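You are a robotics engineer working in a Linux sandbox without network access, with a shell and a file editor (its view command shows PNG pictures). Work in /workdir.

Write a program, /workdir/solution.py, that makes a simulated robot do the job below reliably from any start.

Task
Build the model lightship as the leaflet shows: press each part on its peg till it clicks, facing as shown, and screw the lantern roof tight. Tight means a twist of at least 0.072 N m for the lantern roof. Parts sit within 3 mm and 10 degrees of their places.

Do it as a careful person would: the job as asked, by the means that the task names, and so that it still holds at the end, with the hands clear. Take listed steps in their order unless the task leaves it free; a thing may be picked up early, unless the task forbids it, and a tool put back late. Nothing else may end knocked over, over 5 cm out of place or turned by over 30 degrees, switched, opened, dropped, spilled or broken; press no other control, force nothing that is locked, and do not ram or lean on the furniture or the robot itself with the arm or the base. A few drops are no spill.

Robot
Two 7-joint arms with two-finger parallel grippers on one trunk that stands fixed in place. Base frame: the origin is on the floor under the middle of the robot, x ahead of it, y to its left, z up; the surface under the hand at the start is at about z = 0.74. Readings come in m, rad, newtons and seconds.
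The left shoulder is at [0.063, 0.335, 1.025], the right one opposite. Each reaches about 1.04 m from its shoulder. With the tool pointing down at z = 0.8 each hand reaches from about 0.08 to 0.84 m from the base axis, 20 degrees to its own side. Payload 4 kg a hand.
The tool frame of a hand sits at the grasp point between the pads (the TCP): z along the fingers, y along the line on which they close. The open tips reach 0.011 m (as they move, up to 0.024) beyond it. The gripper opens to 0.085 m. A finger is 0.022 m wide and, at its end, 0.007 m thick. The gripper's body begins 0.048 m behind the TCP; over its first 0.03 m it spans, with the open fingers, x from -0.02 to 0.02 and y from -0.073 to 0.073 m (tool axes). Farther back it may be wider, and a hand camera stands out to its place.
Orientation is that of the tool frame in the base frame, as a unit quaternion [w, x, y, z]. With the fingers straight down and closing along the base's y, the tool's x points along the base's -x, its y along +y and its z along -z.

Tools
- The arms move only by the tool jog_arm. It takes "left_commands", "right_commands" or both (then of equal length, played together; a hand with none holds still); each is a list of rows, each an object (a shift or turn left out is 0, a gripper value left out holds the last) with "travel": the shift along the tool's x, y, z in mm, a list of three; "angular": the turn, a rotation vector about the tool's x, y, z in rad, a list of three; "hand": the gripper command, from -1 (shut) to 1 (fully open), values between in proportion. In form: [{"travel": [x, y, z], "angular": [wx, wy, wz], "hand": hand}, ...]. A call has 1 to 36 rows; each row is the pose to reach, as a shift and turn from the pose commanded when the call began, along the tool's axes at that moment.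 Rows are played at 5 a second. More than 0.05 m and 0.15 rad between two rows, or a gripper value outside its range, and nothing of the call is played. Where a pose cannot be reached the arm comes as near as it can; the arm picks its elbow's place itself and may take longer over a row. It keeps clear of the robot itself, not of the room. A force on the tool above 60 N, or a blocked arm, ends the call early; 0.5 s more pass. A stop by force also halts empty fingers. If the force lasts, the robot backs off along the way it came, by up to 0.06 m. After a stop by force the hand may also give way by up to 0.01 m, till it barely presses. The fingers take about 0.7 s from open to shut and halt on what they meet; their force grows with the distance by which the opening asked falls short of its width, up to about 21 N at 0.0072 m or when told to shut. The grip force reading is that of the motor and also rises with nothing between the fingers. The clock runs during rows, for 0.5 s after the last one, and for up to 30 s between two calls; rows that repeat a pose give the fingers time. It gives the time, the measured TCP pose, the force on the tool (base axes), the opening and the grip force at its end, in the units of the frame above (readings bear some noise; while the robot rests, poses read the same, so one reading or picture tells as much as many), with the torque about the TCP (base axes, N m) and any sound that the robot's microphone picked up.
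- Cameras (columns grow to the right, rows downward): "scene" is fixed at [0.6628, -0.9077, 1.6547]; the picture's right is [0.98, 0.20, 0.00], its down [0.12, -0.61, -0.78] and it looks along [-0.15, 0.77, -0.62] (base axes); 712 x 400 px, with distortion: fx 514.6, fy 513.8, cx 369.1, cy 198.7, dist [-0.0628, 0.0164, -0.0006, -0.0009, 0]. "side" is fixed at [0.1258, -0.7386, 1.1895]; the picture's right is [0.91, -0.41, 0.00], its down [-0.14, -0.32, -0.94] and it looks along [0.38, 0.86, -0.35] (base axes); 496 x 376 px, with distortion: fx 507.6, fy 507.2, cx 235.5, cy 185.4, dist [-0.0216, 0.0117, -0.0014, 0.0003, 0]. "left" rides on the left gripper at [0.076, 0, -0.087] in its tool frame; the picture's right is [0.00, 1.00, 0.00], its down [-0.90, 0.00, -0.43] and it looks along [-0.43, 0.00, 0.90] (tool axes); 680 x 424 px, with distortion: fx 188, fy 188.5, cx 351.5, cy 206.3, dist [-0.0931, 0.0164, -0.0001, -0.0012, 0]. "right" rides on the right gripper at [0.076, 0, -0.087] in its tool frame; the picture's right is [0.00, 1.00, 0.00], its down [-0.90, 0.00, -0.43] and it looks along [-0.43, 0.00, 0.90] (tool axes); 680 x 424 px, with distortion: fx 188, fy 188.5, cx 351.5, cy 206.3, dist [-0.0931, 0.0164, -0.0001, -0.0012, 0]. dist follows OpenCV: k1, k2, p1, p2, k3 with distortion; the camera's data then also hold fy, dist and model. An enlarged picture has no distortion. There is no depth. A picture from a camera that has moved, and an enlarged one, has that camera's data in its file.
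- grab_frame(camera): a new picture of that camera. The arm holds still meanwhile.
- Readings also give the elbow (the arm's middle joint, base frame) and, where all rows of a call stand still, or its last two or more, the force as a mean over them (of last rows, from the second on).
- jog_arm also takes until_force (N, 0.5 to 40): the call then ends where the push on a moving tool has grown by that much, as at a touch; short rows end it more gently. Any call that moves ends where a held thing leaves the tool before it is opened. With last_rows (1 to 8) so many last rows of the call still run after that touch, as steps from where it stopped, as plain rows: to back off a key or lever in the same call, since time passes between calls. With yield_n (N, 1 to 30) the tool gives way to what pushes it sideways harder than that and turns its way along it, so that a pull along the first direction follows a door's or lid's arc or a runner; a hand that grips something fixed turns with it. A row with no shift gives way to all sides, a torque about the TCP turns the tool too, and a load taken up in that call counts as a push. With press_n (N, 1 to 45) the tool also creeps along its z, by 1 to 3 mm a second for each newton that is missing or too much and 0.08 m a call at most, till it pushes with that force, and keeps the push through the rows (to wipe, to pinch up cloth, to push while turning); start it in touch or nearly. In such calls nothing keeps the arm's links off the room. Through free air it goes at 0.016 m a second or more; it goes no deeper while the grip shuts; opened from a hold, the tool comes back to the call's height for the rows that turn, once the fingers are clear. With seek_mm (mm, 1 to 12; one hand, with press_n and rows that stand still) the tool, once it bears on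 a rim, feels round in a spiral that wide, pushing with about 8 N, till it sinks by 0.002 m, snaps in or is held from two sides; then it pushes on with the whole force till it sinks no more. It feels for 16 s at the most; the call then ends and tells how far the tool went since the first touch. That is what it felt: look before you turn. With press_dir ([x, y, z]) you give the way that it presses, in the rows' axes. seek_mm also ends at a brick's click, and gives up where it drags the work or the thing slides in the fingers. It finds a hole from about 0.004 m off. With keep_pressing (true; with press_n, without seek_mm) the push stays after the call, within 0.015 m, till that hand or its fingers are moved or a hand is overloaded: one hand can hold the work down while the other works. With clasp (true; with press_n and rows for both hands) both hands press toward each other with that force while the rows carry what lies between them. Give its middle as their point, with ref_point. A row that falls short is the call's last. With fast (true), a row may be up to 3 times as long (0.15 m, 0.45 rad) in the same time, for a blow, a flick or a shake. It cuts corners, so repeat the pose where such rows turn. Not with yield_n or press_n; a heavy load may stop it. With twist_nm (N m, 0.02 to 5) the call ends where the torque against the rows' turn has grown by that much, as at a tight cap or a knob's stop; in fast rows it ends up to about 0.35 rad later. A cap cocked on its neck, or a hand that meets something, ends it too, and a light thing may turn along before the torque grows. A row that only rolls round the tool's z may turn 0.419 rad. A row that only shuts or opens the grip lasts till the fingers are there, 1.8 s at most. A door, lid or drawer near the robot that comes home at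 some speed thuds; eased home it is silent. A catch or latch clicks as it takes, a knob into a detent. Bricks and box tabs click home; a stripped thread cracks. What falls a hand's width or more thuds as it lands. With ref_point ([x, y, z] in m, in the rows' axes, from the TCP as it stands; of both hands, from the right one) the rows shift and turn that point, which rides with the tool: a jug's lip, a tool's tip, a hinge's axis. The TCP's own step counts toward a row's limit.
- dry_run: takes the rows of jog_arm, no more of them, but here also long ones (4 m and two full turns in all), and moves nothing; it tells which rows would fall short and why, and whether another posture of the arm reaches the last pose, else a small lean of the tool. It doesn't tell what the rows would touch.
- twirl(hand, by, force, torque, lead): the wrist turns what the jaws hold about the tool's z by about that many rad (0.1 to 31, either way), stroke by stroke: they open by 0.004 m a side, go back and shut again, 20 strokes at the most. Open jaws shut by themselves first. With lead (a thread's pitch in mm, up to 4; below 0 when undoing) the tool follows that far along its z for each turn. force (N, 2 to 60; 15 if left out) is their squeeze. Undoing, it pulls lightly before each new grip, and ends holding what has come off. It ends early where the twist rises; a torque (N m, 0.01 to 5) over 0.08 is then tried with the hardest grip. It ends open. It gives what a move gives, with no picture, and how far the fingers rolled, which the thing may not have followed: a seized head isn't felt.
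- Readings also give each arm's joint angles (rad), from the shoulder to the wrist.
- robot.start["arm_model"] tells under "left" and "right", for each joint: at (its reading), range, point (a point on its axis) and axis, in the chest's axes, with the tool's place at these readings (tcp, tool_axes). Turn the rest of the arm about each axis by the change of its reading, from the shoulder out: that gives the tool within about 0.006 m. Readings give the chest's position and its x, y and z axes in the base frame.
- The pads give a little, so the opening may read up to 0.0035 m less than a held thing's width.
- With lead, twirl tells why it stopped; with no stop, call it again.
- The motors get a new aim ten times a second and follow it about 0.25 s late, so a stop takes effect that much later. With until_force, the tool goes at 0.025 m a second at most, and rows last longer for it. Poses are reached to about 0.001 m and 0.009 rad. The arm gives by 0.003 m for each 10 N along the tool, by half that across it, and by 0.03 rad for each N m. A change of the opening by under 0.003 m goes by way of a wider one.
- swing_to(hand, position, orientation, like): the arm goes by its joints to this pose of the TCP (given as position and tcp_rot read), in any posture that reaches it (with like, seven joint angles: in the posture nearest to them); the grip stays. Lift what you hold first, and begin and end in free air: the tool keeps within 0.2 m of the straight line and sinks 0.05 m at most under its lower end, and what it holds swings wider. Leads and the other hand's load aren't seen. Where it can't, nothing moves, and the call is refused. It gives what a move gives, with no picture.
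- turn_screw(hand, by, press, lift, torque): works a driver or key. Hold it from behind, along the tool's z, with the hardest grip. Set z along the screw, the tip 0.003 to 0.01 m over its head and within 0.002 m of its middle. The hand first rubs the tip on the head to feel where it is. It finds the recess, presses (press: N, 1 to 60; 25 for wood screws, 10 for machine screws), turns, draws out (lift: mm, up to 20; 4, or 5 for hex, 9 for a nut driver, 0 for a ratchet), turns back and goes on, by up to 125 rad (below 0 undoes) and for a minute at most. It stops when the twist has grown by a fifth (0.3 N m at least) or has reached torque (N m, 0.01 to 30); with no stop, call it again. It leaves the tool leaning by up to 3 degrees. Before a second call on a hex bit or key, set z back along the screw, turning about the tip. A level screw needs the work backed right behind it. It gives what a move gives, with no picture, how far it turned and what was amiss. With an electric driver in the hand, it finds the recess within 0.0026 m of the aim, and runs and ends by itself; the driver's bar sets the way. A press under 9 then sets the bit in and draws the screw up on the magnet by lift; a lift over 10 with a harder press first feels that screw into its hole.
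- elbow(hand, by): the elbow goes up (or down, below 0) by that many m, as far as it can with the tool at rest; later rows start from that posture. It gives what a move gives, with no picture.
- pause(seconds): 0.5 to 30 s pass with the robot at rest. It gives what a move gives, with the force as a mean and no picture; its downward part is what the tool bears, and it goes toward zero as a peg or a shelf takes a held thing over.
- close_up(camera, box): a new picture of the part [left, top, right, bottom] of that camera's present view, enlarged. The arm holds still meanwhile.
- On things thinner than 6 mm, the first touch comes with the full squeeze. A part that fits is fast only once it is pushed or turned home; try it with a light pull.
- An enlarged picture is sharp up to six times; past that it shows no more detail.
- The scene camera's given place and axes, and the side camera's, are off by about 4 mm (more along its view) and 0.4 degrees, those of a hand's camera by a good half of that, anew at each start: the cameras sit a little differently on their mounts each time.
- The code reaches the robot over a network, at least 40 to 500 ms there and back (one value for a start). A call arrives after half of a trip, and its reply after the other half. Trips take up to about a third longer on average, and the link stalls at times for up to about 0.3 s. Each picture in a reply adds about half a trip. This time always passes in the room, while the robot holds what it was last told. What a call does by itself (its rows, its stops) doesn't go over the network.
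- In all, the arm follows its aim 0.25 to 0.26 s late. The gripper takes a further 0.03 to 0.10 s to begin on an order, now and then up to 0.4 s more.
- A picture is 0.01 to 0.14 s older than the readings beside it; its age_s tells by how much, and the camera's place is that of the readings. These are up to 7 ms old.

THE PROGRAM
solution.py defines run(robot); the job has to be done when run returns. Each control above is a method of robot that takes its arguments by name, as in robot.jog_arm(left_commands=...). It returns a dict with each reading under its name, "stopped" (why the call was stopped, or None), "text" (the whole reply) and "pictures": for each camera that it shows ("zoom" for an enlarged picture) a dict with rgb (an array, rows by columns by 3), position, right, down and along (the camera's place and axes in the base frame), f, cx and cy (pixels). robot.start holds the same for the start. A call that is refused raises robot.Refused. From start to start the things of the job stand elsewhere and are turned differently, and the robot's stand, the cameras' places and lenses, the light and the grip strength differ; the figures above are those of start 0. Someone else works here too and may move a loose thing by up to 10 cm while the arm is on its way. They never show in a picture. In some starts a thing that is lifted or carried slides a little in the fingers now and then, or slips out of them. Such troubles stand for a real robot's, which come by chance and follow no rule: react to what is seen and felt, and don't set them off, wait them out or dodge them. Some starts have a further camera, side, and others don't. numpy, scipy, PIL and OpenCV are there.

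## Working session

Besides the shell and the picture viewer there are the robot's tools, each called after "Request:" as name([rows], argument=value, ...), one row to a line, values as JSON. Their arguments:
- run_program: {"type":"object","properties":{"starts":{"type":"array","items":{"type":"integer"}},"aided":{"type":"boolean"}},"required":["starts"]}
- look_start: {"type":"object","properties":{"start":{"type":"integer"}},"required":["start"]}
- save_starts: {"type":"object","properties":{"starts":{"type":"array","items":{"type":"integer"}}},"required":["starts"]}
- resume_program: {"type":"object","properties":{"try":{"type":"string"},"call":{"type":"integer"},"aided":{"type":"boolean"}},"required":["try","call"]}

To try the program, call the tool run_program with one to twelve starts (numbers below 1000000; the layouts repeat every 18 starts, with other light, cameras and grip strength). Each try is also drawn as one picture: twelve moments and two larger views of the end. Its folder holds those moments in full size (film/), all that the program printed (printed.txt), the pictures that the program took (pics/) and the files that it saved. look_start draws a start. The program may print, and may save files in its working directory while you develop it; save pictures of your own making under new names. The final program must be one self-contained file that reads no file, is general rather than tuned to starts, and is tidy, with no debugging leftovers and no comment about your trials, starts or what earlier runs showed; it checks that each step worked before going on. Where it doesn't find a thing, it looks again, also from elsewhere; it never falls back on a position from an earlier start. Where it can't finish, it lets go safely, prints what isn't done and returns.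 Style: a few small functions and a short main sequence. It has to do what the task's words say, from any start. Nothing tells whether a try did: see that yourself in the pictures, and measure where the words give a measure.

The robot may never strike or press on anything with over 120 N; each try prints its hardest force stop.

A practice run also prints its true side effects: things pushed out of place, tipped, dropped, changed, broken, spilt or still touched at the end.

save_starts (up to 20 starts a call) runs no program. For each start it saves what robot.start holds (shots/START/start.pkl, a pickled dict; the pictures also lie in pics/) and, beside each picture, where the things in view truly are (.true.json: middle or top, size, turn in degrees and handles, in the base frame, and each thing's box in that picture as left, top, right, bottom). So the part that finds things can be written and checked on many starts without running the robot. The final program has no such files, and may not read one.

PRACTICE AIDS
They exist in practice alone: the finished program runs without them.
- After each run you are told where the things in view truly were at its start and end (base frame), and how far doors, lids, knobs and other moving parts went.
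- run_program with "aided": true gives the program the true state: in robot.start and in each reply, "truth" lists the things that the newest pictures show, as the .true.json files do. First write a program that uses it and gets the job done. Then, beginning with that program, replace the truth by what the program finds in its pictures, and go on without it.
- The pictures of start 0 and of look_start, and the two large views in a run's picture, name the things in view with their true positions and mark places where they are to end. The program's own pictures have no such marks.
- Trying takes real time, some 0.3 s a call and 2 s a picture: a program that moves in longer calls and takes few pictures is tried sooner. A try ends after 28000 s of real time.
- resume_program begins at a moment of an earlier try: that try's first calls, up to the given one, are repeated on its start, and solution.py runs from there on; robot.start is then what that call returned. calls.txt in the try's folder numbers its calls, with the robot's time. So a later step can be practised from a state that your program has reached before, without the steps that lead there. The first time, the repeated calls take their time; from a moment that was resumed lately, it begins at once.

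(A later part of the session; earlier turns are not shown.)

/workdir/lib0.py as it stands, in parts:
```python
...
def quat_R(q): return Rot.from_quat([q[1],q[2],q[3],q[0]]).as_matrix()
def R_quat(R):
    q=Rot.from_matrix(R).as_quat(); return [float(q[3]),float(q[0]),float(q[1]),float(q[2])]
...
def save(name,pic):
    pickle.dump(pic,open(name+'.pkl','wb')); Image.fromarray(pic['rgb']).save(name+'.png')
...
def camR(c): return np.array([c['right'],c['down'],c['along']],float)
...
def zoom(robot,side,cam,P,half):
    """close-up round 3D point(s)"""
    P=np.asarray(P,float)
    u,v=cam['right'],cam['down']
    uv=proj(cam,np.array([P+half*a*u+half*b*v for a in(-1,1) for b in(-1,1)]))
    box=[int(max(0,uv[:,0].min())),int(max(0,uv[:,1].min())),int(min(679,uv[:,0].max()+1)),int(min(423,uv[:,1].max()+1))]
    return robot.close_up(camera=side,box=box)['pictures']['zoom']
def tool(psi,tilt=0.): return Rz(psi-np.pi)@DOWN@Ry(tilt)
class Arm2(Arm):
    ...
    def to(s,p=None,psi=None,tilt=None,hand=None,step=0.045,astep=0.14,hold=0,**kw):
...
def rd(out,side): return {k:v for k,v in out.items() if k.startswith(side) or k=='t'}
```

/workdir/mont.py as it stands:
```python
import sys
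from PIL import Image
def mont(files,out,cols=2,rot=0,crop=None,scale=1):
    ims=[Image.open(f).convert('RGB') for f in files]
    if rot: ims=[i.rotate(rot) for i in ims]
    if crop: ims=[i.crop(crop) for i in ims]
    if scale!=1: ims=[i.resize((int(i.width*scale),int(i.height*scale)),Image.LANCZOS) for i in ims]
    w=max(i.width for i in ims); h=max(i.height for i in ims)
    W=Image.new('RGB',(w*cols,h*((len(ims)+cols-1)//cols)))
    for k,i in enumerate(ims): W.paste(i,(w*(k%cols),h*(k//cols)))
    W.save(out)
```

Request:
run_program(starts=[0,6,15], aided=true)

```text
start 0: the program ran to its end; ended at 37 s after 26 calls; force stops 0; side effects: none; picture: runs/006_start0/film.png
truly, at the start (base frame, m): lightship hull middle [0.554, 0.11, 0.771], turned -88.0 degrees; railed gallery middle [0.716, -0.142, 0.746], turned -119.0 degrees; beacon lens middle [0.488, -0.234, 0.749], turned -159.0 degrees; lantern sleeve middle [0.403, 0.023, 0.753], turned -96.0 degrees; deckhouse middle [0.414, 0.181, 0.755], turned -28.0 degrees; windlass middle [0.548, 0.436, 0.75], turned -2.0 degrees; lifeboat middle [0.332, -0.018, 0.747], turned 72.0 degrees; lifeboat middle [0.361, 0.369, 0.747], turned 50.0 degrees; ventilator middle [0.298, 0.302, 0.757], turned -33.0 degrees; ventilator middle [0.381, -0.02, 0.757], turned -178.0 degrees; wheelhouse middle [0.394, -0.075, 0.751], turned -42.0 degrees; ship funnel middle [0.438, 0.379, 0.761], turned -124.0 degrees; fog horn middle [0.494, 0.464, 0.757], turned -177.0 degrees; light tower middle [0.412, 0.26, 0.793], turned -27.0 degrees; lantern roof middle [0.297, 0.114, 0.752], turned 37.0 degrees; mast middle [0.493, -0.19, 0.8], turned -90.0 degrees
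truly, at the end (base frame, m): lightship hull middle [0.554, 0.11, 0.771], turned -88.0 degrees; railed gallery middle [0.716, -0.142, 0.746], turned -119.0 degrees; beacon lens middle [0.488, -0.234, 0.749], turned -159.0 degrees; lantern sleeve middle [0.403, 0.023, 0.753], turned -96.0 degrees; deckhouse middle [0.414, 0.181, 0.755], turned -28.0 degrees; windlass middle [0.548, 0.436, 0.75], turned -2.0 degrees; lifeboat middle [0.332, -0.018, 0.747], turned 72.0 degrees; lifeboat middle [0.361, 0.369, 0.747], turned 50.0 degrees; ventilator middle [0.298, 0.302, 0.757], turned -33.0 degrees; ventilator middle [0.381, -0.02, 0.757], turned -178.0 degrees; wheelhouse middle [0.394, -0.075, 0.751], turned -42.0 degrees; ship funnel middle [0.438, 0.379, 0.761], turned -124.0 degrees; fog horn middle [0.494, 0.464, 0.757], turned -177.0 degrees; light tower middle [0.412, 0.26, 0.793], turned -27.0 degrees; lantern roof middle [0.297, 0.114, 0.752], turned 37.0 degrees; mast middle [0.493, -0.19, 0.8], turned -90.0 degrees
{'name': 'lightship hull', 'centre': [0.554, 0.11, 0.771], 'size': [0.42, 0.135, 0.062], 'yaw': -88.0, 'tilt': 0, 'foot_top_z': [0.74, 0.802]}
left [0.3  0.34 1.06] [0.2999, 0.341, 1.0598] [-0.002, 1.0, 0.001, 0.0] [0.635, -0.208, 0.543, 1.97, 0.113, 1.353, -0.127] [-0.0021, 0.3875, 1.4358]
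left [0.47 0.34 1.06] [0.47, 0.3409, 1.0589] [0.0, 1.0, 0.0, 0.001] [0.475, 0.271, 0.672, 1.553, -0.171, 1.377, 0.211] [0.1653, 0.2807, 1.429]
left [0.64 0.34 1.06] [0.6407, 0.3394, 1.0576] [0.0, 1.0, 0.0, 0.001] [0.225, 0.717, 0.621, 0.848, -0.394, 1.667, 0.23] [0.3357, 0.2736, 1.3387]
left [0.3  0.09 1.06] [0.2995, 0.0896, 1.0568] [0.0, 1.0, 0.0, 0.002] [1.182, 0.075, 0.433, 1.752, -0.03, 1.318, -0.744] [0.0789, 0.301, 1.4441]
left [0.47 0.09 1.06] [0.4687, 0.0895, 1.0602] [0.0, 1.0, 0.0, 0.001] [0.885, 0.421, 0.562, 1.326, -0.22, 1.454, -0.337] [0.1748, 0.1995, 1.4047]
left [0.64 0.09 1.06] [0.6394, 0.0882, 1.0602] [0.0, 1.0, 0.0, 0.001] [0.511, 0.88, 0.524, 0.48, -0.408, 1.831, -0.271] [0.348, 0.1768, 1.2895]
right [ 0.3  -0.2   1.06] [0.3003, -0.1993, 1.061] [0.0, 1.0, 0.003, 0.001] [0.52, -0.079, 0.024, 1.887, 0.003, 1.332, -0.492] [0.0334, -0.3518, 1.4454]
right [ 0.47 -0.2   1.06] [0.4684, -0.1993, 1.0608] [-0.001, 1.0, -0.001, -0.001] [0.459, 0.288, 0.211, 1.471, -0.063, 1.389, -0.248] [0.1696, -0.2807, 1.4289]
right [ 0.64 -0.2   1.06] [0.6396, -0.1996, 1.0605] [-0.001, 1.0, -0.001, -0.001] [0.293, 0.733, 0.213, 0.738, -0.145, 1.682, -0.152] [0.3315, -0.2513, 1.3339]
53.585832357406616

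start 6: the program ran to its end; ended at 40 s after 26 calls; force stops 0; side effects: none; picture: runs/006_start6/film.png
truly, at the start (base frame, m): lightship hull middle [0.681, 0.028, 0.771], turned -87.0 degrees; railed gallery middle [0.548, -0.04, 0.746], turned 175.0 degrees; beacon lens middle [0.587, -0.258, 0.749], turned 109.0 degrees; lantern sleeve middle [0.428, -0.075, 0.753], turned -102.0 degrees; deckhouse middle [0.523, 0.055, 0.755], turned -97.0 degrees; windlass middle [0.905, 0.32, 0.75], turned 8.0 degrees; lifeboat middle [0.555, 0.247, 0.747], turned -103.0 degrees; lifeboat middle [0.493, 0.408, 0.747], turned 76.0 degrees; ventilator middle [0.437, 0.003, 0.757], turned -46.0 degrees; ventilator middle [0.727, 0.284, 0.757], turned -59.0 degrees; wheelhouse middle [0.705, 0.394, 0.751], turned 10.0 degrees; ship funnel middle [0.535, 0.158, 0.761], turned -138.0 degrees; fog horn middle [0.654, 0.333, 0.757], turned -9.0 degrees; light tower middle [0.446, 0.248, 0.793], turned -143.0 degrees; lantern roof middle [0.512, -0.172, 0.752], turned -80.0 degrees; mast middle [0.643, -0.24, 0.8], turned -90.0 degrees
truly, at the end (base frame, m): lightship hull middle [0.681, 0.028, 0.771], turned -87.0 degrees; railed gallery middle [0.548, -0.04, 0.746], turned 175.0 degrees; beacon lens middle [0.587, -0.258, 0.749], turned 109.0 degrees; lantern sleeve middle [0.428, -0.075, 0.753], turned -102.0 degrees; deckhouse middle [0.523, 0.055, 0.755], turned -97.0 degrees; windlass middle [0.905, 0.32, 0.75], turned 8.0 degrees; lifeboat middle [0.555, 0.247, 0.747], turned -103.0 degrees; lifeboat middle [0.493, 0.408, 0.747], turned 76.0 degrees; ventilator middle [0.437, 0.003, 0.757], turned -46.0 degrees; ventilator middle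 [0.727, 0.284, 0.757], turned -59.0 degrees; wheelhouse middle [0.705, 0.394, 0.751], turned 10.0 degrees; ship funnel middle [0.535, 0.158, 0.761], turned -138.0 degrees; fog horn middle [0.654, 0.333, 0.757], turned -9.0 degrees; light tower middle [0.446, 0.248, 0.793], turned -143.0 degrees; lantern roof middle [0.512, -0.172, 0.752], turned -80.0 degrees; mast middle [0.643, -0.24, 0.8], turned -90.0 degrees
{'name': 'lightship hull', 'centre': [0.681, 0.028, 0.771], 'size': [0.42, 0.135, 0.062], 'yaw': -87.0, 'tilt': 0, 'foot_top_z': [0.74, 0.802]}
STOP stopped in row 6 (left hand): the arm was blocked (upper arm on something outside); the commanded pose is now the measured one
STOP stopped in row 2 (left hand): the arm was blocked (upper arm on something outside); the commanded pose is now the measured one
left [0.3  0.34 1.06] [0.5377, 0.0897, 1.0596] [0.011, 0.275, 0.961, 0.015] [0.035, 0.728, -1.038, 1.059, 0.649, 1.642, 2.813] [0.3353, 0.3318, 1.344]
left [0.47 0.34 1.06] [0.3927, 0.1788, 1.0556] [0.012, 0.275, 0.961, 0.016] [-0.494, 0.363, -1.286, 1.662, 0.393, 1.382, 2.85] [0.1828, 0.4063, 1.4207]
STOP stopped in row 4 (left hand): the arm was blocked (upper arm on something outside); the commanded pose is now the measured one
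left [0.3109 0.2281 1.0555] [0.3109, 0.2281, 1.0555] [0.015, 0.274, 0.961, 0.024] [-1.222, 0.281, -1.934, 1.899, 0.326, 1.351, 2.899] [0.0842, 0.4381, 1.4308]
STOP stopped in row 2 (left hand): the arm was blocked (upper arm on something outside); the commanded pose is now the measured one
left [0.3182 0.2416 1.0574] [0.3182, 0.2416, 1.0574] [0.017, 0.268, 0.962, 0.045] [-1.26, 0.248, -1.925, 1.89, 0.337, 1.356, 2.934] [0.0811, 0.4281, 1.4328]
STOP stopped in row 2 (left hand): the arm was blocked (upper arm on something outside); the commanded pose is now the measured one
left [0.3149 0.2519 1.059 ] [0.3149, 0.2519, 1.059] [0.016, 0.269, 0.961, 0.056] [-1.34, 0.243, -1.988, 1.899, 0.344, 1.368, 2.951] [0.068, 0.4246, 1.4356]
STOP stopped in row 2 (left hand): the arm was blocked (upper arm on something outside); the commanded pose is now the measured one
left [0.3094 0.261  1.0589] [0.3094, 0.261, 1.0589] [0.012, 0.269, 0.961, 0.064] [-1.351, 0.272, -2.023, 1.915, 0.375, 1.393, 2.922] [0.0706, 0.437, 1.4317]
STOP stopped in row 2 (left hand): the arm was blocked (upper arm on something outside); the commanded pose is now the measured one
right [ 0.3  -0.2   1.06] [0.2984, -0.199, 1.06] [0.001, 1.0, 0.0, 0.001] [0.019, -0.075, -0.436, 1.88, -0.031, 1.33, -0.447] [0.0251, -0.337, 1.4442]
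right [ 0.47 -0.2   1.06] [0.4681, -0.2001, 1.0595] [0.0, 1.0, 0.0, 0.0] [0.033, 0.314, -0.379, 1.461, 0.115, 1.388, -0.415] [0.1885, -0.3294, 1.4275]
right [ 0.64 -0.2   1.06] [0.6386, -0.199, 1.0611] [0.0, 1.0, 0.0, 0.0] [0.117, 0.749, -0.3, 0.731, 0.202, 1.681, -0.316] [0.3466, -0.3035, 1.3368]
54.79898643493652

start 15: the program ran to its end; ended at 38 s after 26 calls; force stops 0; side effects: none; picture: runs/006_start15/film.png
truly, at the start (base frame, m): lightship hull middle [0.557, 0.115, 0.771], turned -91.0 degrees; railed gallery middle [0.393, -0.108, 0.746], turned -84.0 degrees; beacon lens middle [0.373, 0.183, 0.749], turned -117.0 degrees; lantern sleeve middle [0.321, -0.094, 0.753], turned 51.0 degrees; deckhouse middle [0.705, 0.419, 0.755], turned 116.0 degrees; windlass middle [0.338, 0.349, 0.75], turned 66.0 degrees; lifeboat middle [0.409, 0.246, 0.747], turned 67.0 degrees; lifeboat middle [0.601, 0.419, 0.747], turned -150.0 degrees; ventilator middle [0.459, 0.044, 0.757], turned -178.0 degrees; ventilator middle [0.452, 0.002, 0.757], turned -23.0 degrees; wheelhouse middle [0.301, 0.155, 0.751], turned 146.0 degrees; ship funnel middle [0.439, 0.194, 0.761], turned -177.0 degrees; fog horn middle [0.453, 0.348, 0.757], turned -35.0 degrees; light tower middle [0.358, 0.419, 0.793], turned -108.0 degrees; lantern roof middle [0.399, -0.044, 0.752], turned -81.0 degrees; mast middle [0.493, -0.19, 0.8], turned -90.0 degrees
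truly, at the end (base frame, m): lightship hull middle [0.557, 0.115, 0.771], turned -91.0 degrees; railed gallery middle [0.393, -0.108, 0.746], turned -84.0 degrees; beacon lens middle [0.373, 0.183, 0.749], turned -117.0 degrees; lantern sleeve middle [0.321, -0.094, 0.753], turned 51.0 degrees; deckhouse middle [0.705, 0.419, 0.755], turned 116.0 degrees; windlass middle [0.338, 0.349, 0.75], turned 66.0 degrees; lifeboat middle [0.409, 0.246, 0.747], turned 67.0 degrees; lifeboat middle [0.601, 0.419, 0.747], turned -150.0 degrees; ventilator middle [0.459, 0.044, 0.757], turned -178.0 degrees; ventilator middle [0.452, 0.002, 0.757], turned -23.0 degrees; wheelhouse middle [0.301, 0.155, 0.751], turned 146.0 degrees; ship funnel middle [0.439, 0.194, 0.761], turned -177.0 degrees; fog horn middle [0.453, 0.348, 0.757], turned -35.0 degrees; light tower middle [0.358, 0.419, 0.793], turned -108.0 degrees; lantern roof middle [0.399, -0.044, 0.752], turned -81.0 degrees; mast middle [0.493, -0.19, 0.8], turned -90.0 degrees
{'name': 'lightship hull', 'centre': [0.557, 0.115, 0.771], 'size': [0.42, 0.135, 0.062], 'yaw': -91.0, 'tilt': 0, 'foot_top_z': [0.74, 0.802]}
left [0.3  0.34 1.06] [0.299, 0.3409, 1.0607] [-0.001, 1.0, 0.0, -0.001] [0.74, -0.227, 0.62, 1.97, 0.136, 1.36, -0.162] [-0.0032, 0.3922, 1.4397]
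left [0.47 0.34 1.06] [0.4736, 0.3394, 1.0606] [-0.001, 1.0, 0.0, -0.002] [0.546, 0.298, 0.777, 1.532, -0.208, 1.4, 0.244] [0.1728, 0.2681, 1.4259]
left [0.64 0.34 1.06] [0.6412, 0.3411, 1.061] [-0.001, 1.0, 0.0, -0.002] [0.25, 0.738, 0.716, 0.827, -0.457, 1.702, 0.26] [0.3373, 0.2662, 1.3315]
left [0.3  0.09 1.06] [0.3043, 0.0905, 1.059] [-0.002, 1.0, 0.0, -0.001] [1.311, 0.087, 0.595, 1.738, -0.049, 1.333, -0.707] [0.0756, 0.2947, 1.4448]
left [0.47 0.09 1.06] [0.4719, 0.088, 1.0582] [-0.001, 1.0, 0.0, -0.002] [0.958, 0.456, 0.703, 1.316, -0.288, 1.475, -0.279] [0.1748, 0.1776, 1.4019]
left [0.64 0.09 1.06] [0.6412, 0.0893, 1.06] [-0.002, 1.0, 0.0, -0.002] [0.518, 0.897, 0.599, 0.452, -0.475, 1.857, -0.258] [0.3502, 0.1715, 1.2859]
right [ 0.3  -0.2   1.06] [0.2998, -0.2002, 1.0609] [0.002, 1.0, 0.002, 0.0] [0.567, -0.079, 0.066, 1.887, 0.009, 1.335, -0.501] [0.0347, -0.355, 1.444]
right [ 0.47 -0.2   1.06] [0.4681, -0.202, 1.0571] [0.001, 1.0, 0.001, -0.001] [0.487, 0.288, 0.253, 1.485, -0.072, 1.379, -0.229] [0.1715, -0.2784, 1.4296]
right [ 0.64 -0.2   1.06] [0.6396, -0.2015, 1.0576] [0.001, 1.0, 0.001, -0.001] [0.307, 0.733, 0.25, 0.752, -0.164, 1.674, -0.134] [0.3294, -0.25, 1.3366]
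53.72407150268555
```

```bash
ls /workdir/runs
```

```text
002_start0
003_start0
004_start0
005_start0
006_start0
006_start15
006_start6
```

```bash
cd /workdir; python3 -c "
import pickle,numpy as np
from lib0 import *
for s in range(18):
    d=pickle.load(open(f'shots/{s}/start.pkl','rb'))
    o=[]
    for side in ('left','right'):
        c=d['pictures'][side]; R=quat_R(d[side+'_tcp_rot'])
        o.append((R.T@(c['position']-d[side+'_position'])*1000).round(1))
    print(s,d['left_joint angles'],d['right_joint angles'],*o,d['pictures']['left']['along'],d['pictures']['left']['cx'])
from mont import *
D=pickle.load(open('runs/006_start15/data.pkl','rb'))
for i,x in enumerate(D): Image.fromarray(x[2]['rgb']).save(f'v/s{i}.png'); print(x[0],x[2]['f'],x[2]['cx'],x[2]['cy'])
mont([f'v/s{i}.png' for i in (2,5,9,1,4,8,0,3,7)],'v/t.png',3,0,None,0.75)
"
```

```text
0 [0.529, 0.393, 1.105, 1.644, -0.36, 1.328, -2.508] [0.679, 0.307, -0.105, 1.48, 0.033, 1.354, 2.356] [ 75.4   0.5 -86.7] [ 76.    1.1 -86.9] [ 0.4322  0.0015 -0.9018] 351.5
1 [0.874, 0.211, 1.093, 1.548, -0.188, 1.494, -2.92] [0.101, 0.389, -0.606, 1.438, 0.222, 1.382, 2.428] [ 75.   -0.5 -86.6] [ 74.7  -0.4 -86.9] [ 0.432   0.0016 -0.9018] 351.5
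2 [-0.513, 0.398, -0.997, 1.396, 0.333, 1.524, 2.679] [-0.312, 0.525, -0.918, 1.47, 0.421, 1.353, 2.512] [ 75.5   0.2 -86.6] [ 75.7   0.8 -86.9] [ 4.300e-01  2.000e-04 -9.028e-01] 351.5
3 [-0.271, 0.316, -0.576, 1.497, 0.173, 1.379, 2.826] [-0.127, 0.548, -0.796, 1.337, 0.387, 1.412, 2.487] [ 75.6  -0.5 -86.6] [ 75.4  -0.8 -86.9] [ 0.4309  0.0014 -0.9024] 351.5
4 [-0.009, 0.201, 0.4, 1.581, -0.08, 1.375, -2.724] [0.407, 0.428, -0.272, 1.389, 0.113, 1.339, 2.461] [ 75.3   0.6 -86.5] [ 75.7   1.1 -86.8] [ 4.293e-01 -4.000e-04 -9.031e-01] 351.5
5 [0.759, 0.485, 1.189, 1.644, -0.463, 1.33, -2.639] [0.414, 0.408, -0.269, 1.274, 0.106, 1.473, 2.471] [ 75.6  -0.6 -86.9] [ 74.8  -0.6 -87.3] [ 4.313e-01  2.000e-04 -9.022e-01] 351.5
6 [-0.326, 0.393, -0.712, 1.569, 0.264, 1.278, 2.717] [0.023, 0.382, -0.681, 1.468, 0.243, 1.375, 2.426] [ 75.5  -0.2 -86.8] [ 75.2  -0.5 -86.8] [ 4.308e-01 -5.000e-04 -9.024e-01] 351.5
7 [0.394, 0.419, 0.688, 1.499, -0.269, 1.321, -2.824] [-0.187, 0.55, -0.831, 1.412, 0.407, 1.356, 2.485] [ 75.2   0.3 -86.9] [ 75.5   1.3 -86.8] [ 0.4301  0.0012 -0.9028] 351.5
8 [-0.215, 0.293, -0.464, 1.539, 0.133, 1.339, 2.878] [0.195, 0.361, -0.48, 1.353, 0.166, 1.466, 2.477] [ 75.3   0.1 -86.8] [ 74.9   0.3 -86.9] [ 0.4317 -0.0013 -0.902 ] 351.5
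9 [0.518, 0.456, 0.916, 1.503, -0.365, 1.363, -2.719] [0.199, 0.408, -0.518, 1.407, 0.202, 1.379, 2.421] [ 75.6  -0.6 -86.7] [ 74.9  -1.1 -86.8] [ 4.302e-01 -7.000e-04 -9.027e-01] 351.5
10 [0.169, 0.318, 0.583, 1.471, -0.176, 1.405, -2.723] [0.749, 0.363, -0.052, 1.518, 0.019, 1.26, 2.339] [ 76.1   0.2 -87.1] [ 76.5  -0.3 -87. ] [ 4.297e-01  2.000e-04 -9.029e-01] 351.5
11 [0.024, 0.183, -0.4, 1.538, 0.072, 1.435, 2.712] [0.003, 0.363, -0.663, 1.51, 0.225, 1.347, 2.457] [ 76.    0.  -86.7] [ 77.1  -0.3 -86.9] [ 4.320e-01  4.000e-04 -9.019e-01] 351.5
12 [0.586, 0.349, 1.283, 1.487, -0.333, 1.553, -2.456] [0.819, 0.368, 0.014, 1.398, -0.005, 1.375, 2.337] [ 76.3  -0.5 -86.8] [ 76.3  -1.  -87.1] [ 4.294e-01  3.000e-04 -9.031e-01] 351.5
13 [0.543, 0.482, 0.939, 1.499, -0.393, 1.36, -2.717] [0.759, 0.34, -0.023, 1.504, 0.009, 1.295, 2.358] [ 76.1  -0.6 -86.6] [ 75.8  -1.  -86.9] [ 4.300e-01  2.000e-04 -9.028e-01] 351.5
14 [-0.532, 0.6, -0.981, 1.433, 0.499, 1.37, 2.677] [0.407, 0.391, -0.262, 1.234, 0.099, 1.527, 2.487] [ 76.1   0.2 -86.7] [ 76.2   0.4 -86.6] [ 4.313e-01 -5.000e-04 -9.022e-01] 351.5
15 [0.592, 0.396, 1.225, 1.52, -0.374, 1.487, -2.503] [0.716, 0.337, -0.07, 1.532, 0.024, 1.274, 2.354] [ 75.8  -0.6 -86.8] [ 74.8  -0.3 -86.9] [ 4.310e-01 -1.000e-04 -9.023e-01] 351.5
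16 [-0.225, 0.469, -0.712, 1.525, 0.314, 1.265, 2.613] [-0.192, 0.304, -0.798, 1.543, 0.218, 1.386, 2.519] [ 76.1   0.6 -86.7] [ 76.5   0.7 -87.2] [ 4.317e-01 -1.000e-04 -9.020e-01] 351.5
17 [-0.084, 0.311, -0.698, 1.511, 0.201, 1.391, 2.515] [-0.255, 0.267, -0.826, 1.513, 0.197, 1.447, 2.564] [ 76.1   0.1 -86.5] [ 75.8  -0.3 -87.1] [ 0.43   -0.001  -0.9029] 351.5
survey 570.4 340.2 518.1
survey 570.4 340.2 518.1
survey 570.4 340.2 518.1
survey 570.4 340.2 518.1
survey 570.4 340.2 518.1
survey 570.4 340.2 518.1
leaf 168.4 346.6 205.4
survey 570.4 340.2 518.1
survey 570.4 340.2 518.1
survey 570.4 340.2 518.1
```

View /workdir/v/t.png

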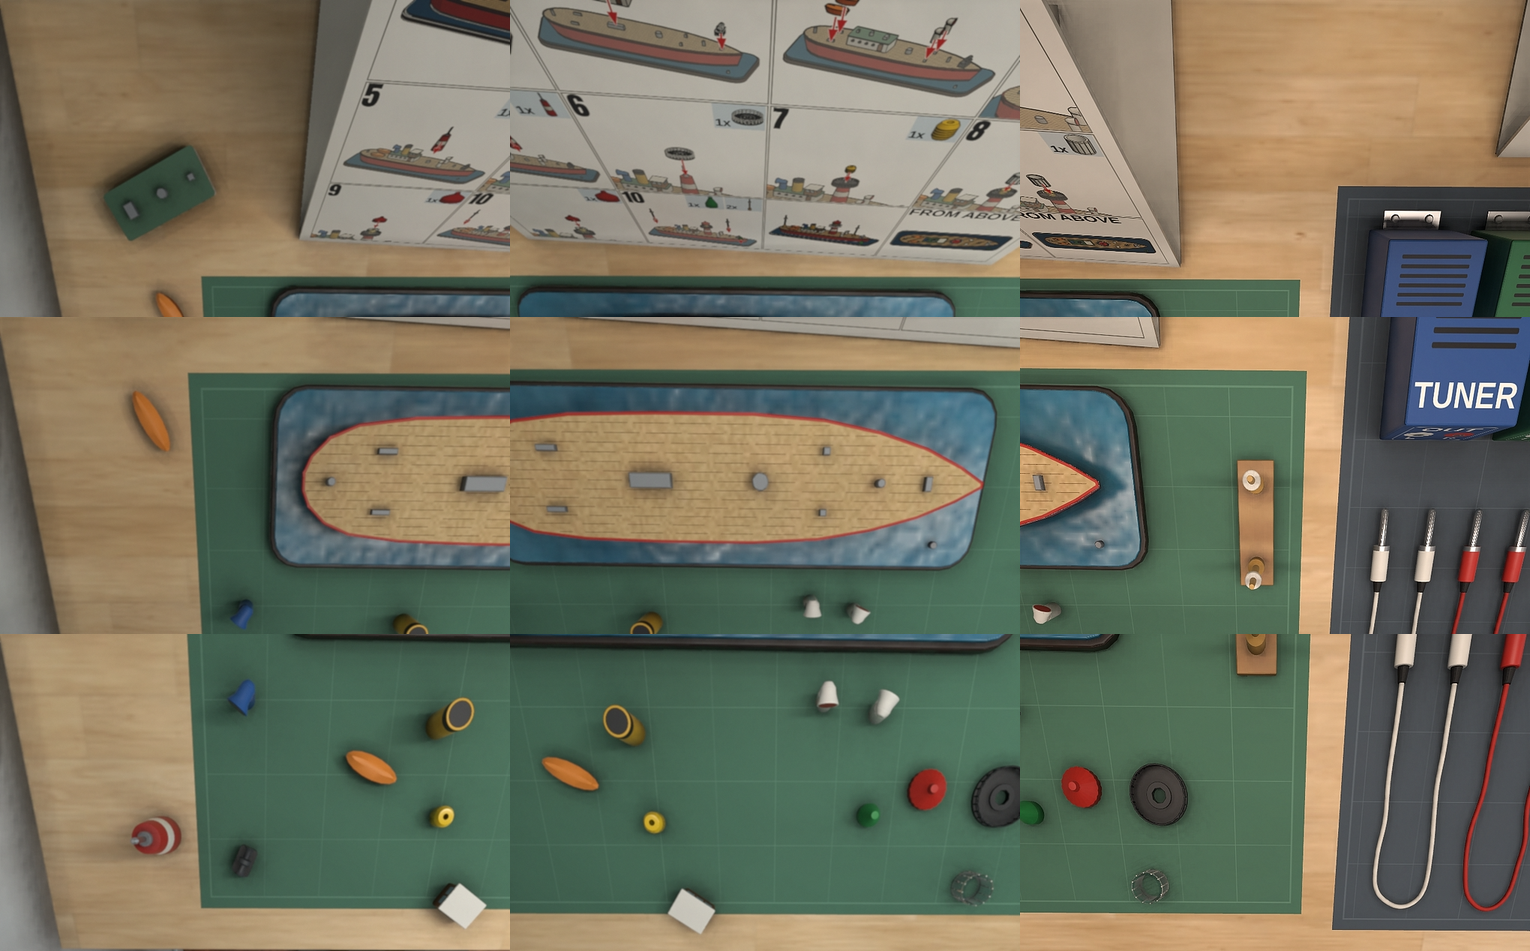

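```bash
cd /workdir; python3 -c "
import pickle,numpy as np
from lib0 import *
np.set_printoptions(suppress=True,linewidth=200)
for s in (0,15):
  D=pickle.load(open(f'runs/006_start{s}/data.pkl','rb'))
  for tag,side,c,r,p,psi,tilt in D:
    R=quat_R(r[side+'_tcp_rot'])
    print(side,p,((r[side+'_position']-p)*1000).round(1),(R.T@(c['position']-r[side+'_position'])*1000).round(1),(tool(psi).T@(c['position']-p)*1000).round(1),(Rot.from_matrix(R.T@camR(c).T).as_rotvec()).round(4),(Rot.from_matrix(tool(psi).T@camR(c).T).as_rotvec()).round(4),c['age_s'])
"
```

```text
left [0.3  0.34 1.06] [-0.1  1.  -0.2] [ 75.8  -0.4 -87. ] [ 75.7  -1.2 -86.8] [-0.3479 -0.3488  1.5413] [-0.345  -0.3514  1.5384] 0.029
left [0.47 0.34 1.06] [ 0.   0.9 -1.1] [ 75.3  -0.7 -86.4] [ 75.1  -1.6 -85.5] [-0.3474 -0.3477  1.5408] [-0.3458 -0.3461  1.5411] 0.036
left [0.64 0.34 1.06] [ 0.7 -0.6 -2.4] [ 75.7  -0.4 -87.1] [ 76.2   0.2 -84.9] [-0.3474 -0.3482  1.5411] [-0.3459 -0.3466  1.5414] 0.036
left [0.3  0.09 1.06] [-0.5 -0.4 -3.2] [ 75.8  -0.5 -86.8] [ 75.   -0.1 -83.9] [-0.3476 -0.348   1.541 ] [-0.3445 -0.3449  1.5415] 0.047
left [0.47 0.09 1.06] [-1.3 -0.5  0.2] [ 75.9  -0.2 -86.9] [ 74.4   0.3 -87.3] [-0.3475 -0.3481  1.5409] [-0.3459 -0.3466  1.5412] 0.027
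left [0.64 0.09 1.06] [-0.6 -1.8  0.2] [ 75.8  -0.6 -86.8] [ 75.    1.2 -87.2] [-0.3471 -0.3477  1.541 ] [-0.3455 -0.3461  1.5412] 0.043
left [ 0.514 -0.03   0.95 ] [ 0.5 -0.6  0. ] [ 75.4  -0.1 -86.6] [ 76.4  -0.3 -86.3] [-0.3492 -0.3494  1.5399] [-0.3511 -0.3544  1.5418] 0.041
right [ 0.3  -0.2   1.06] [0.3 0.7 1. ] [ 75.3  -0.7 -86.6] [ 75.4  -1.9 -87.8] [-0.3473 -0.3482  1.5418] [-0.3465 -0.3454  1.5362] 0.018
right [ 0.47 -0.2   1.06] [-1.6  0.7  0.8] [ 75.3  -1.  -87. ] [ 73.9  -1.4 -87.7] [-0.3479 -0.3475  1.5413] [-0.3476 -0.351   1.5426] 0.021
right [ 0.64 -0.2   1.06] [-0.4  0.4  0.5] [ 75.3  -1.2 -87.3] [ 75.1  -1.3 -87.7] [-0.3481 -0.3474  1.5414] [-0.3478 -0.3509  1.5426] 0.041
left [0.3  0.34 1.06] [-1.   0.9  0.7] [ 76.7   0.  -86.6] [ 75.9  -0.7 -87.1] [-0.349  -0.3493  1.5438] [-0.349  -0.3524  1.5431] 0.097
left [0.47 0.34 1.06] [ 3.6 -0.6  0.6] [ 76.5   0.5 -86.3] [ 80.4   1.3 -86.6] [-0.348  -0.3494  1.5441] [-0.3495 -0.354   1.5431] 0.102
left [0.64 0.34 1.06] [1.2 1.1 1. ] [ 76.6   0.5 -86.8] [ 78.1  -0.4 -87.5] [-0.3478 -0.3489  1.5447] [-0.3494 -0.3535  1.5437] 0.093
left [0.3  0.09 1.06] [ 4.3  0.5 -1. ] [ 76.3   0.3 -86.9] [ 80.8   0.1 -85.7] [-0.3497 -0.3485  1.5443] [-0.3481 -0.3532  1.5432] 0.094
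left [0.47 0.09 1.06] [ 1.9 -2.  -1.8] [ 76.4   0.6 -86.6] [ 78.6   2.8 -84.5] [-0.3475 -0.3488  1.5441] [-0.3491 -0.3535  1.5431] 0.108
left [0.64 0.09 1.06] [ 1.2 -0.7  0. ] [ 76.5   0.2 -86.7] [ 78.    1.2 -86.4] [-0.3491 -0.347   1.545 ] [-0.3491 -0.3532  1.5436] 0.092
left [ 0.517 -0.025  0.95 ] [ 1.1  0.4 -1.7] [ 76.7  -0.5 -86.3] [ 76.4  -1.7 -84.5] [-0.3506 -0.3479  1.5429] [-0.3528 -0.3479  1.543 ] 0.093
right [ 0.3  -0.2   1.06] [-0.2 -0.2  0.9] [ 76.6   0.6 -86.8] [ 76.4   0.1 -87.7] [-0.3476 -0.351   1.5447] [-0.3513 -0.347   1.5417] 0.083
right [ 0.47 -0.2   1.06] [-1.9 -2.  -2.9] [ 76.3  -0.5 -86.9] [ 74.6   1.2 -83.8] [-0.3479 -0.3486  1.544 ] [-0.3513 -0.3482  1.5422] 0.087
right [ 0.64 -0.2   1.06] [-0.4 -1.5 -2.4] [ 76.1   0.  -87.7] [ 75.9   1.2 -85.1] [-0.3474 -0.3479  1.5433] [-0.3508 -0.3475  1.5416] 0.085
```

```bash
cd /workdir; cat >> lib0.py <<'EOF'
CAM=np.array([0.076,0,-0.087])
def home(robot,a,p):
    sg=1 if a.side=='left' else -1
    o=robot.swing_to(hand=a.side,position=list(p),orientation=R_quat(tool(0.)),like=[0.2*sg*sg,0.2,0.15,1.6,0,1.35,0])
    a.p=np.array(o[a.side+'_position']); a.psi=0.; a.tilt=0.; a.R=tool(0.); a.last=o
    return o
def fakecam(a):
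    R=a.R
    return dict(position=a.p+R@CAM,right=R@[0,1,0],down=R@[-.902,0,-.4317],along=R@[-.4317,0,.902],f=188.,fy=188.5,cx=351.5,cy=206.3,dist=[-0.0931,0.0164,-0.0001,-0.0012,0])
EOF
cat lib0.py > solution.py; cat >> solution.py <<'EOF'
def run(robot):
    t0=time.time()
    A={'right':Arm2(robot,'right'),'left':Arm2(robot,'left')}
    hull=robot.start['truth'][0]; H=np.array(hull['centre']); H[2]=0.79
    data=[]
    def shot(a,P,half,tag):
        z=zoom(robot,a.side,fakecam(a),P,half)
        data.append((tag,a.side,z,rd(a.last,a.side),a.p.copy(),a.psi,a.tilt,rd(robot.pause(seconds=0.5),a.side)))
    for s,y in (('right',-0.36),('left',0.28)):
        o=home(robot,A[s],[0.40,y,1.06]); print(o['t'],o[s+'_joint angles'],o[s+'_position'],o[s+'_elbow'],time.time()-t0)
    a=A['left']
    P=H+[0,0.12,0]
    for psi,tilt,dx,dy,z in [(0,0,-.06,0,.87),(0,0,0,0,.87),(0,0,-.11,0,.87),(0,0,-.06,.07,.87),(0,0,-.06,-.07,.87),(0,0,-.06,0,.95),(1.2,0,0,-.05,.87),(2.2,0,0.03,-.04,.87),(-1.2,0,0,.05,.87),(-2.4,0,0.03,.04,.87),(0,0.35,-.04,0,.86),(0,-0.35,-.04,0,.88),(0,0,-.06,0,.87)]:
        a.to([P[0]+dx,P[1]+dy,z],psi,tilt,hold=1); shot(a,P,0.06,'cal')
    p0=a.p.copy()
    for d in [(.5,0,0),(1,0,0),(2,0,0),(1.5,0,0),(1,0,0),(0,0,0),(0,.5,0),(0,1,0),(0,2,0),(0,1.5,0),(0,0,0),(0,0,-5),(0,0,-10),(0,0,-20),(0,0,0)]:
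        a.to(p0+np.array(d)*1e-3,hold=1); shot(a,P,0.06,'step')
    pickle.dump(data,open('data.pkl','wb'))
    print(time.time()-t0)
EOF
```

```text
(no output)
```

Request:
run_program(starts=[0,14], aided=true)

```text
start 0: the program ran to its end; ended at 92 s after 87 calls; force stops 0; side effects: none; picture: runs/007_start0/film.png
truly, at the start (base frame, m): lightship hull middle [0.554, 0.11, 0.771], turned -88.0 degrees; railed gallery middle [0.716, -0.142, 0.746], turned -119.0 degrees; beacon lens middle [0.488, -0.234, 0.749], turned -159.0 degrees; lantern sleeve middle [0.403, 0.023, 0.753], turned -96.0 degrees; deckhouse middle [0.414, 0.181, 0.755], turned -28.0 degrees; windlass middle [0.548, 0.436, 0.75], turned -2.0 degrees; lifeboat middle [0.332, -0.018, 0.747], turned 72.0 degrees; lifeboat middle [0.361, 0.369, 0.747], turned 50.0 degrees; ventilator middle [0.298, 0.302, 0.757], turned -33.0 degrees; ventilator middle [0.381, -0.02, 0.757], turned -178.0 degrees; wheelhouse middle [0.394, -0.075, 0.751], turned -42.0 degrees; ship funnel middle [0.438, 0.379, 0.761], turned -124.0 degrees; fog horn middle [0.494, 0.464, 0.757], turned -177.0 degrees; light tower middle [0.412, 0.26, 0.793], turned -27.0 degrees; lantern roof middle [0.297, 0.114, 0.752], turned 37.0 degrees; mast middle [0.493, -0.19, 0.8], turned -90.0 degrees
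truly, at the end (base frame, m): lightship hull middle [0.554, 0.11, 0.771], turned -88.0 degrees; railed gallery middle [0.716, -0.142, 0.746], turned -119.0 degrees; beacon lens middle [0.488, -0.234, 0.749], turned -159.0 degrees; lantern sleeve middle [0.403, 0.023, 0.753], turned -96.0 degrees; deckhouse middle [0.414, 0.181, 0.755], turned -28.0 degrees; windlass middle [0.548, 0.436, 0.75], turned -2.0 degrees; lifeboat middle [0.332, -0.018, 0.747], turned 72.0 degrees; lifeboat middle [0.361, 0.369, 0.747], turned 50.0 degrees; ventilator middle [0.298, 0.302, 0.757], turned -33.0 degrees; ventilator middle [0.381, -0.02, 0.757], turned -178.0 degrees; wheelhouse middle [0.394, -0.075, 0.751], turned -42.0 degrees; ship funnel middle [0.438, 0.379, 0.761], turned -124.0 degrees; fog horn middle [0.494, 0.464, 0.757], turned -177.0 degrees; light tower middle [0.412, 0.26, 0.793], turned -27.0 degrees; lantern roof middle [0.297, 0.114, 0.752], turned 37.0 degrees; mast middle [0.493, -0.19, 0.8], turned -90.0 degrees
7.3 [0.187, 0.082, 0.311, 1.731, -0.028, 1.335, 0.127] [0.4001, -0.3607, 1.0599] [0.0948, -0.3287, 1.443] 8.014047861099243
14.9 [0.279, 0.089, 0.154, 1.721, -0.016, 1.335, -0.12] [0.4, 0.2798, 1.0599] [0.0989, 0.325, 1.4436] 16.321833610534668
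144.0217137336731

start 14: the program ran to its end; ended at 105 s after 87 calls; force stops 0; side effects: none; picture: runs/007_start14/film.png
truly, at the start (base frame, m): lightship hull middle [0.507, 0.128, 0.771], turned -90.0 degrees; railed gallery middle [0.389, 0.051, 0.746], turned -92.0 degrees; beacon lens middle [0.297, 0.186, 0.749], turned 43.0 degrees; lantern sleeve middle [0.351, -0.1, 0.753], turned -164.0 degrees; deckhouse middle [0.576, 0.415, 0.755], turned -135.0 degrees; windlass middle [0.394, 0.418, 0.75], turned 174.0 degrees; lifeboat middle [0.29, 0.333, 0.747], turned 53.0 degrees; lifeboat middle [0.455, 0.445, 0.747], turned 23.0 degrees; ventilator middle [0.356, -0.025, 0.757], turned 148.0 degrees; ventilator middle [0.226, 0.354, 0.757], turned 51.0 degrees; wheelhouse middle [0.265, 0.049, 0.751], turned -55.0 degrees; ship funnel middle [0.346, 0.351, 0.761], turned -178.0 degrees; fog horn middle [0.367, 0.128, 0.757], turned 147.0 degrees; light tower middle [0.375, 0.244, 0.793], turned 82.0 degrees; lantern roof middle [0.327, -0.196, 0.752], turned 11.0 degrees; mast middle [0.443, -0.14, 0.8], turned -90.0 degrees
truly, at the end (base frame, m): lightship hull middle [0.507, 0.128, 0.771], turned -90.0 degrees; railed gallery middle [0.389, 0.051, 0.746], turned -92.0 degrees; beacon lens middle [0.297, 0.186, 0.749], turned 43.0 degrees; lantern sleeve middle [0.351, -0.1, 0.753], turned -164.0 degrees; deckhouse middle [0.576, 0.415, 0.755], turned -135.0 degrees; windlass middle [0.394, 0.418, 0.75], turned 174.0 degrees; lifeboat middle [0.29, 0.333, 0.747], turned 53.0 degrees; lifeboat middle [0.455, 0.445, 0.747], turned 23.0 degrees; ventilator middle [0.356, -0.025, 0.757], turned 148.0 degrees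; ventilator middle [0.226, 0.354, 0.757], turned 51.0 degrees; wheelhouse middle [0.265, 0.049, 0.751], turned -55.0 degrees; ship funnel middle [0.346, 0.351, 0.761], turned -178.0 degrees; fog horn middle [0.367, 0.128, 0.757], turned 147.0 degrees; light tower middle [0.375, 0.244, 0.793], turned 82.0 degrees; lantern roof middle [0.327, -0.196, 0.752], turned 11.0 degrees; mast middle [0.443, -0.14, 0.8], turned -90.0 degrees
7.7 [0.103, 0.079, 0.211, 1.735, -0.014, 1.328, 0.11] [0.3995, -0.3602, 1.0599] [0.0945, -0.3328, 1.444] 8.005581855773926
16.8 [0.216, 0.086, 0.082, 1.724, -0.007, 1.326, -0.133] [0.4, 0.28, 1.06] [0.0982, 0.3243, 1.4438] 17.743289709091187
156.0314428806305
```

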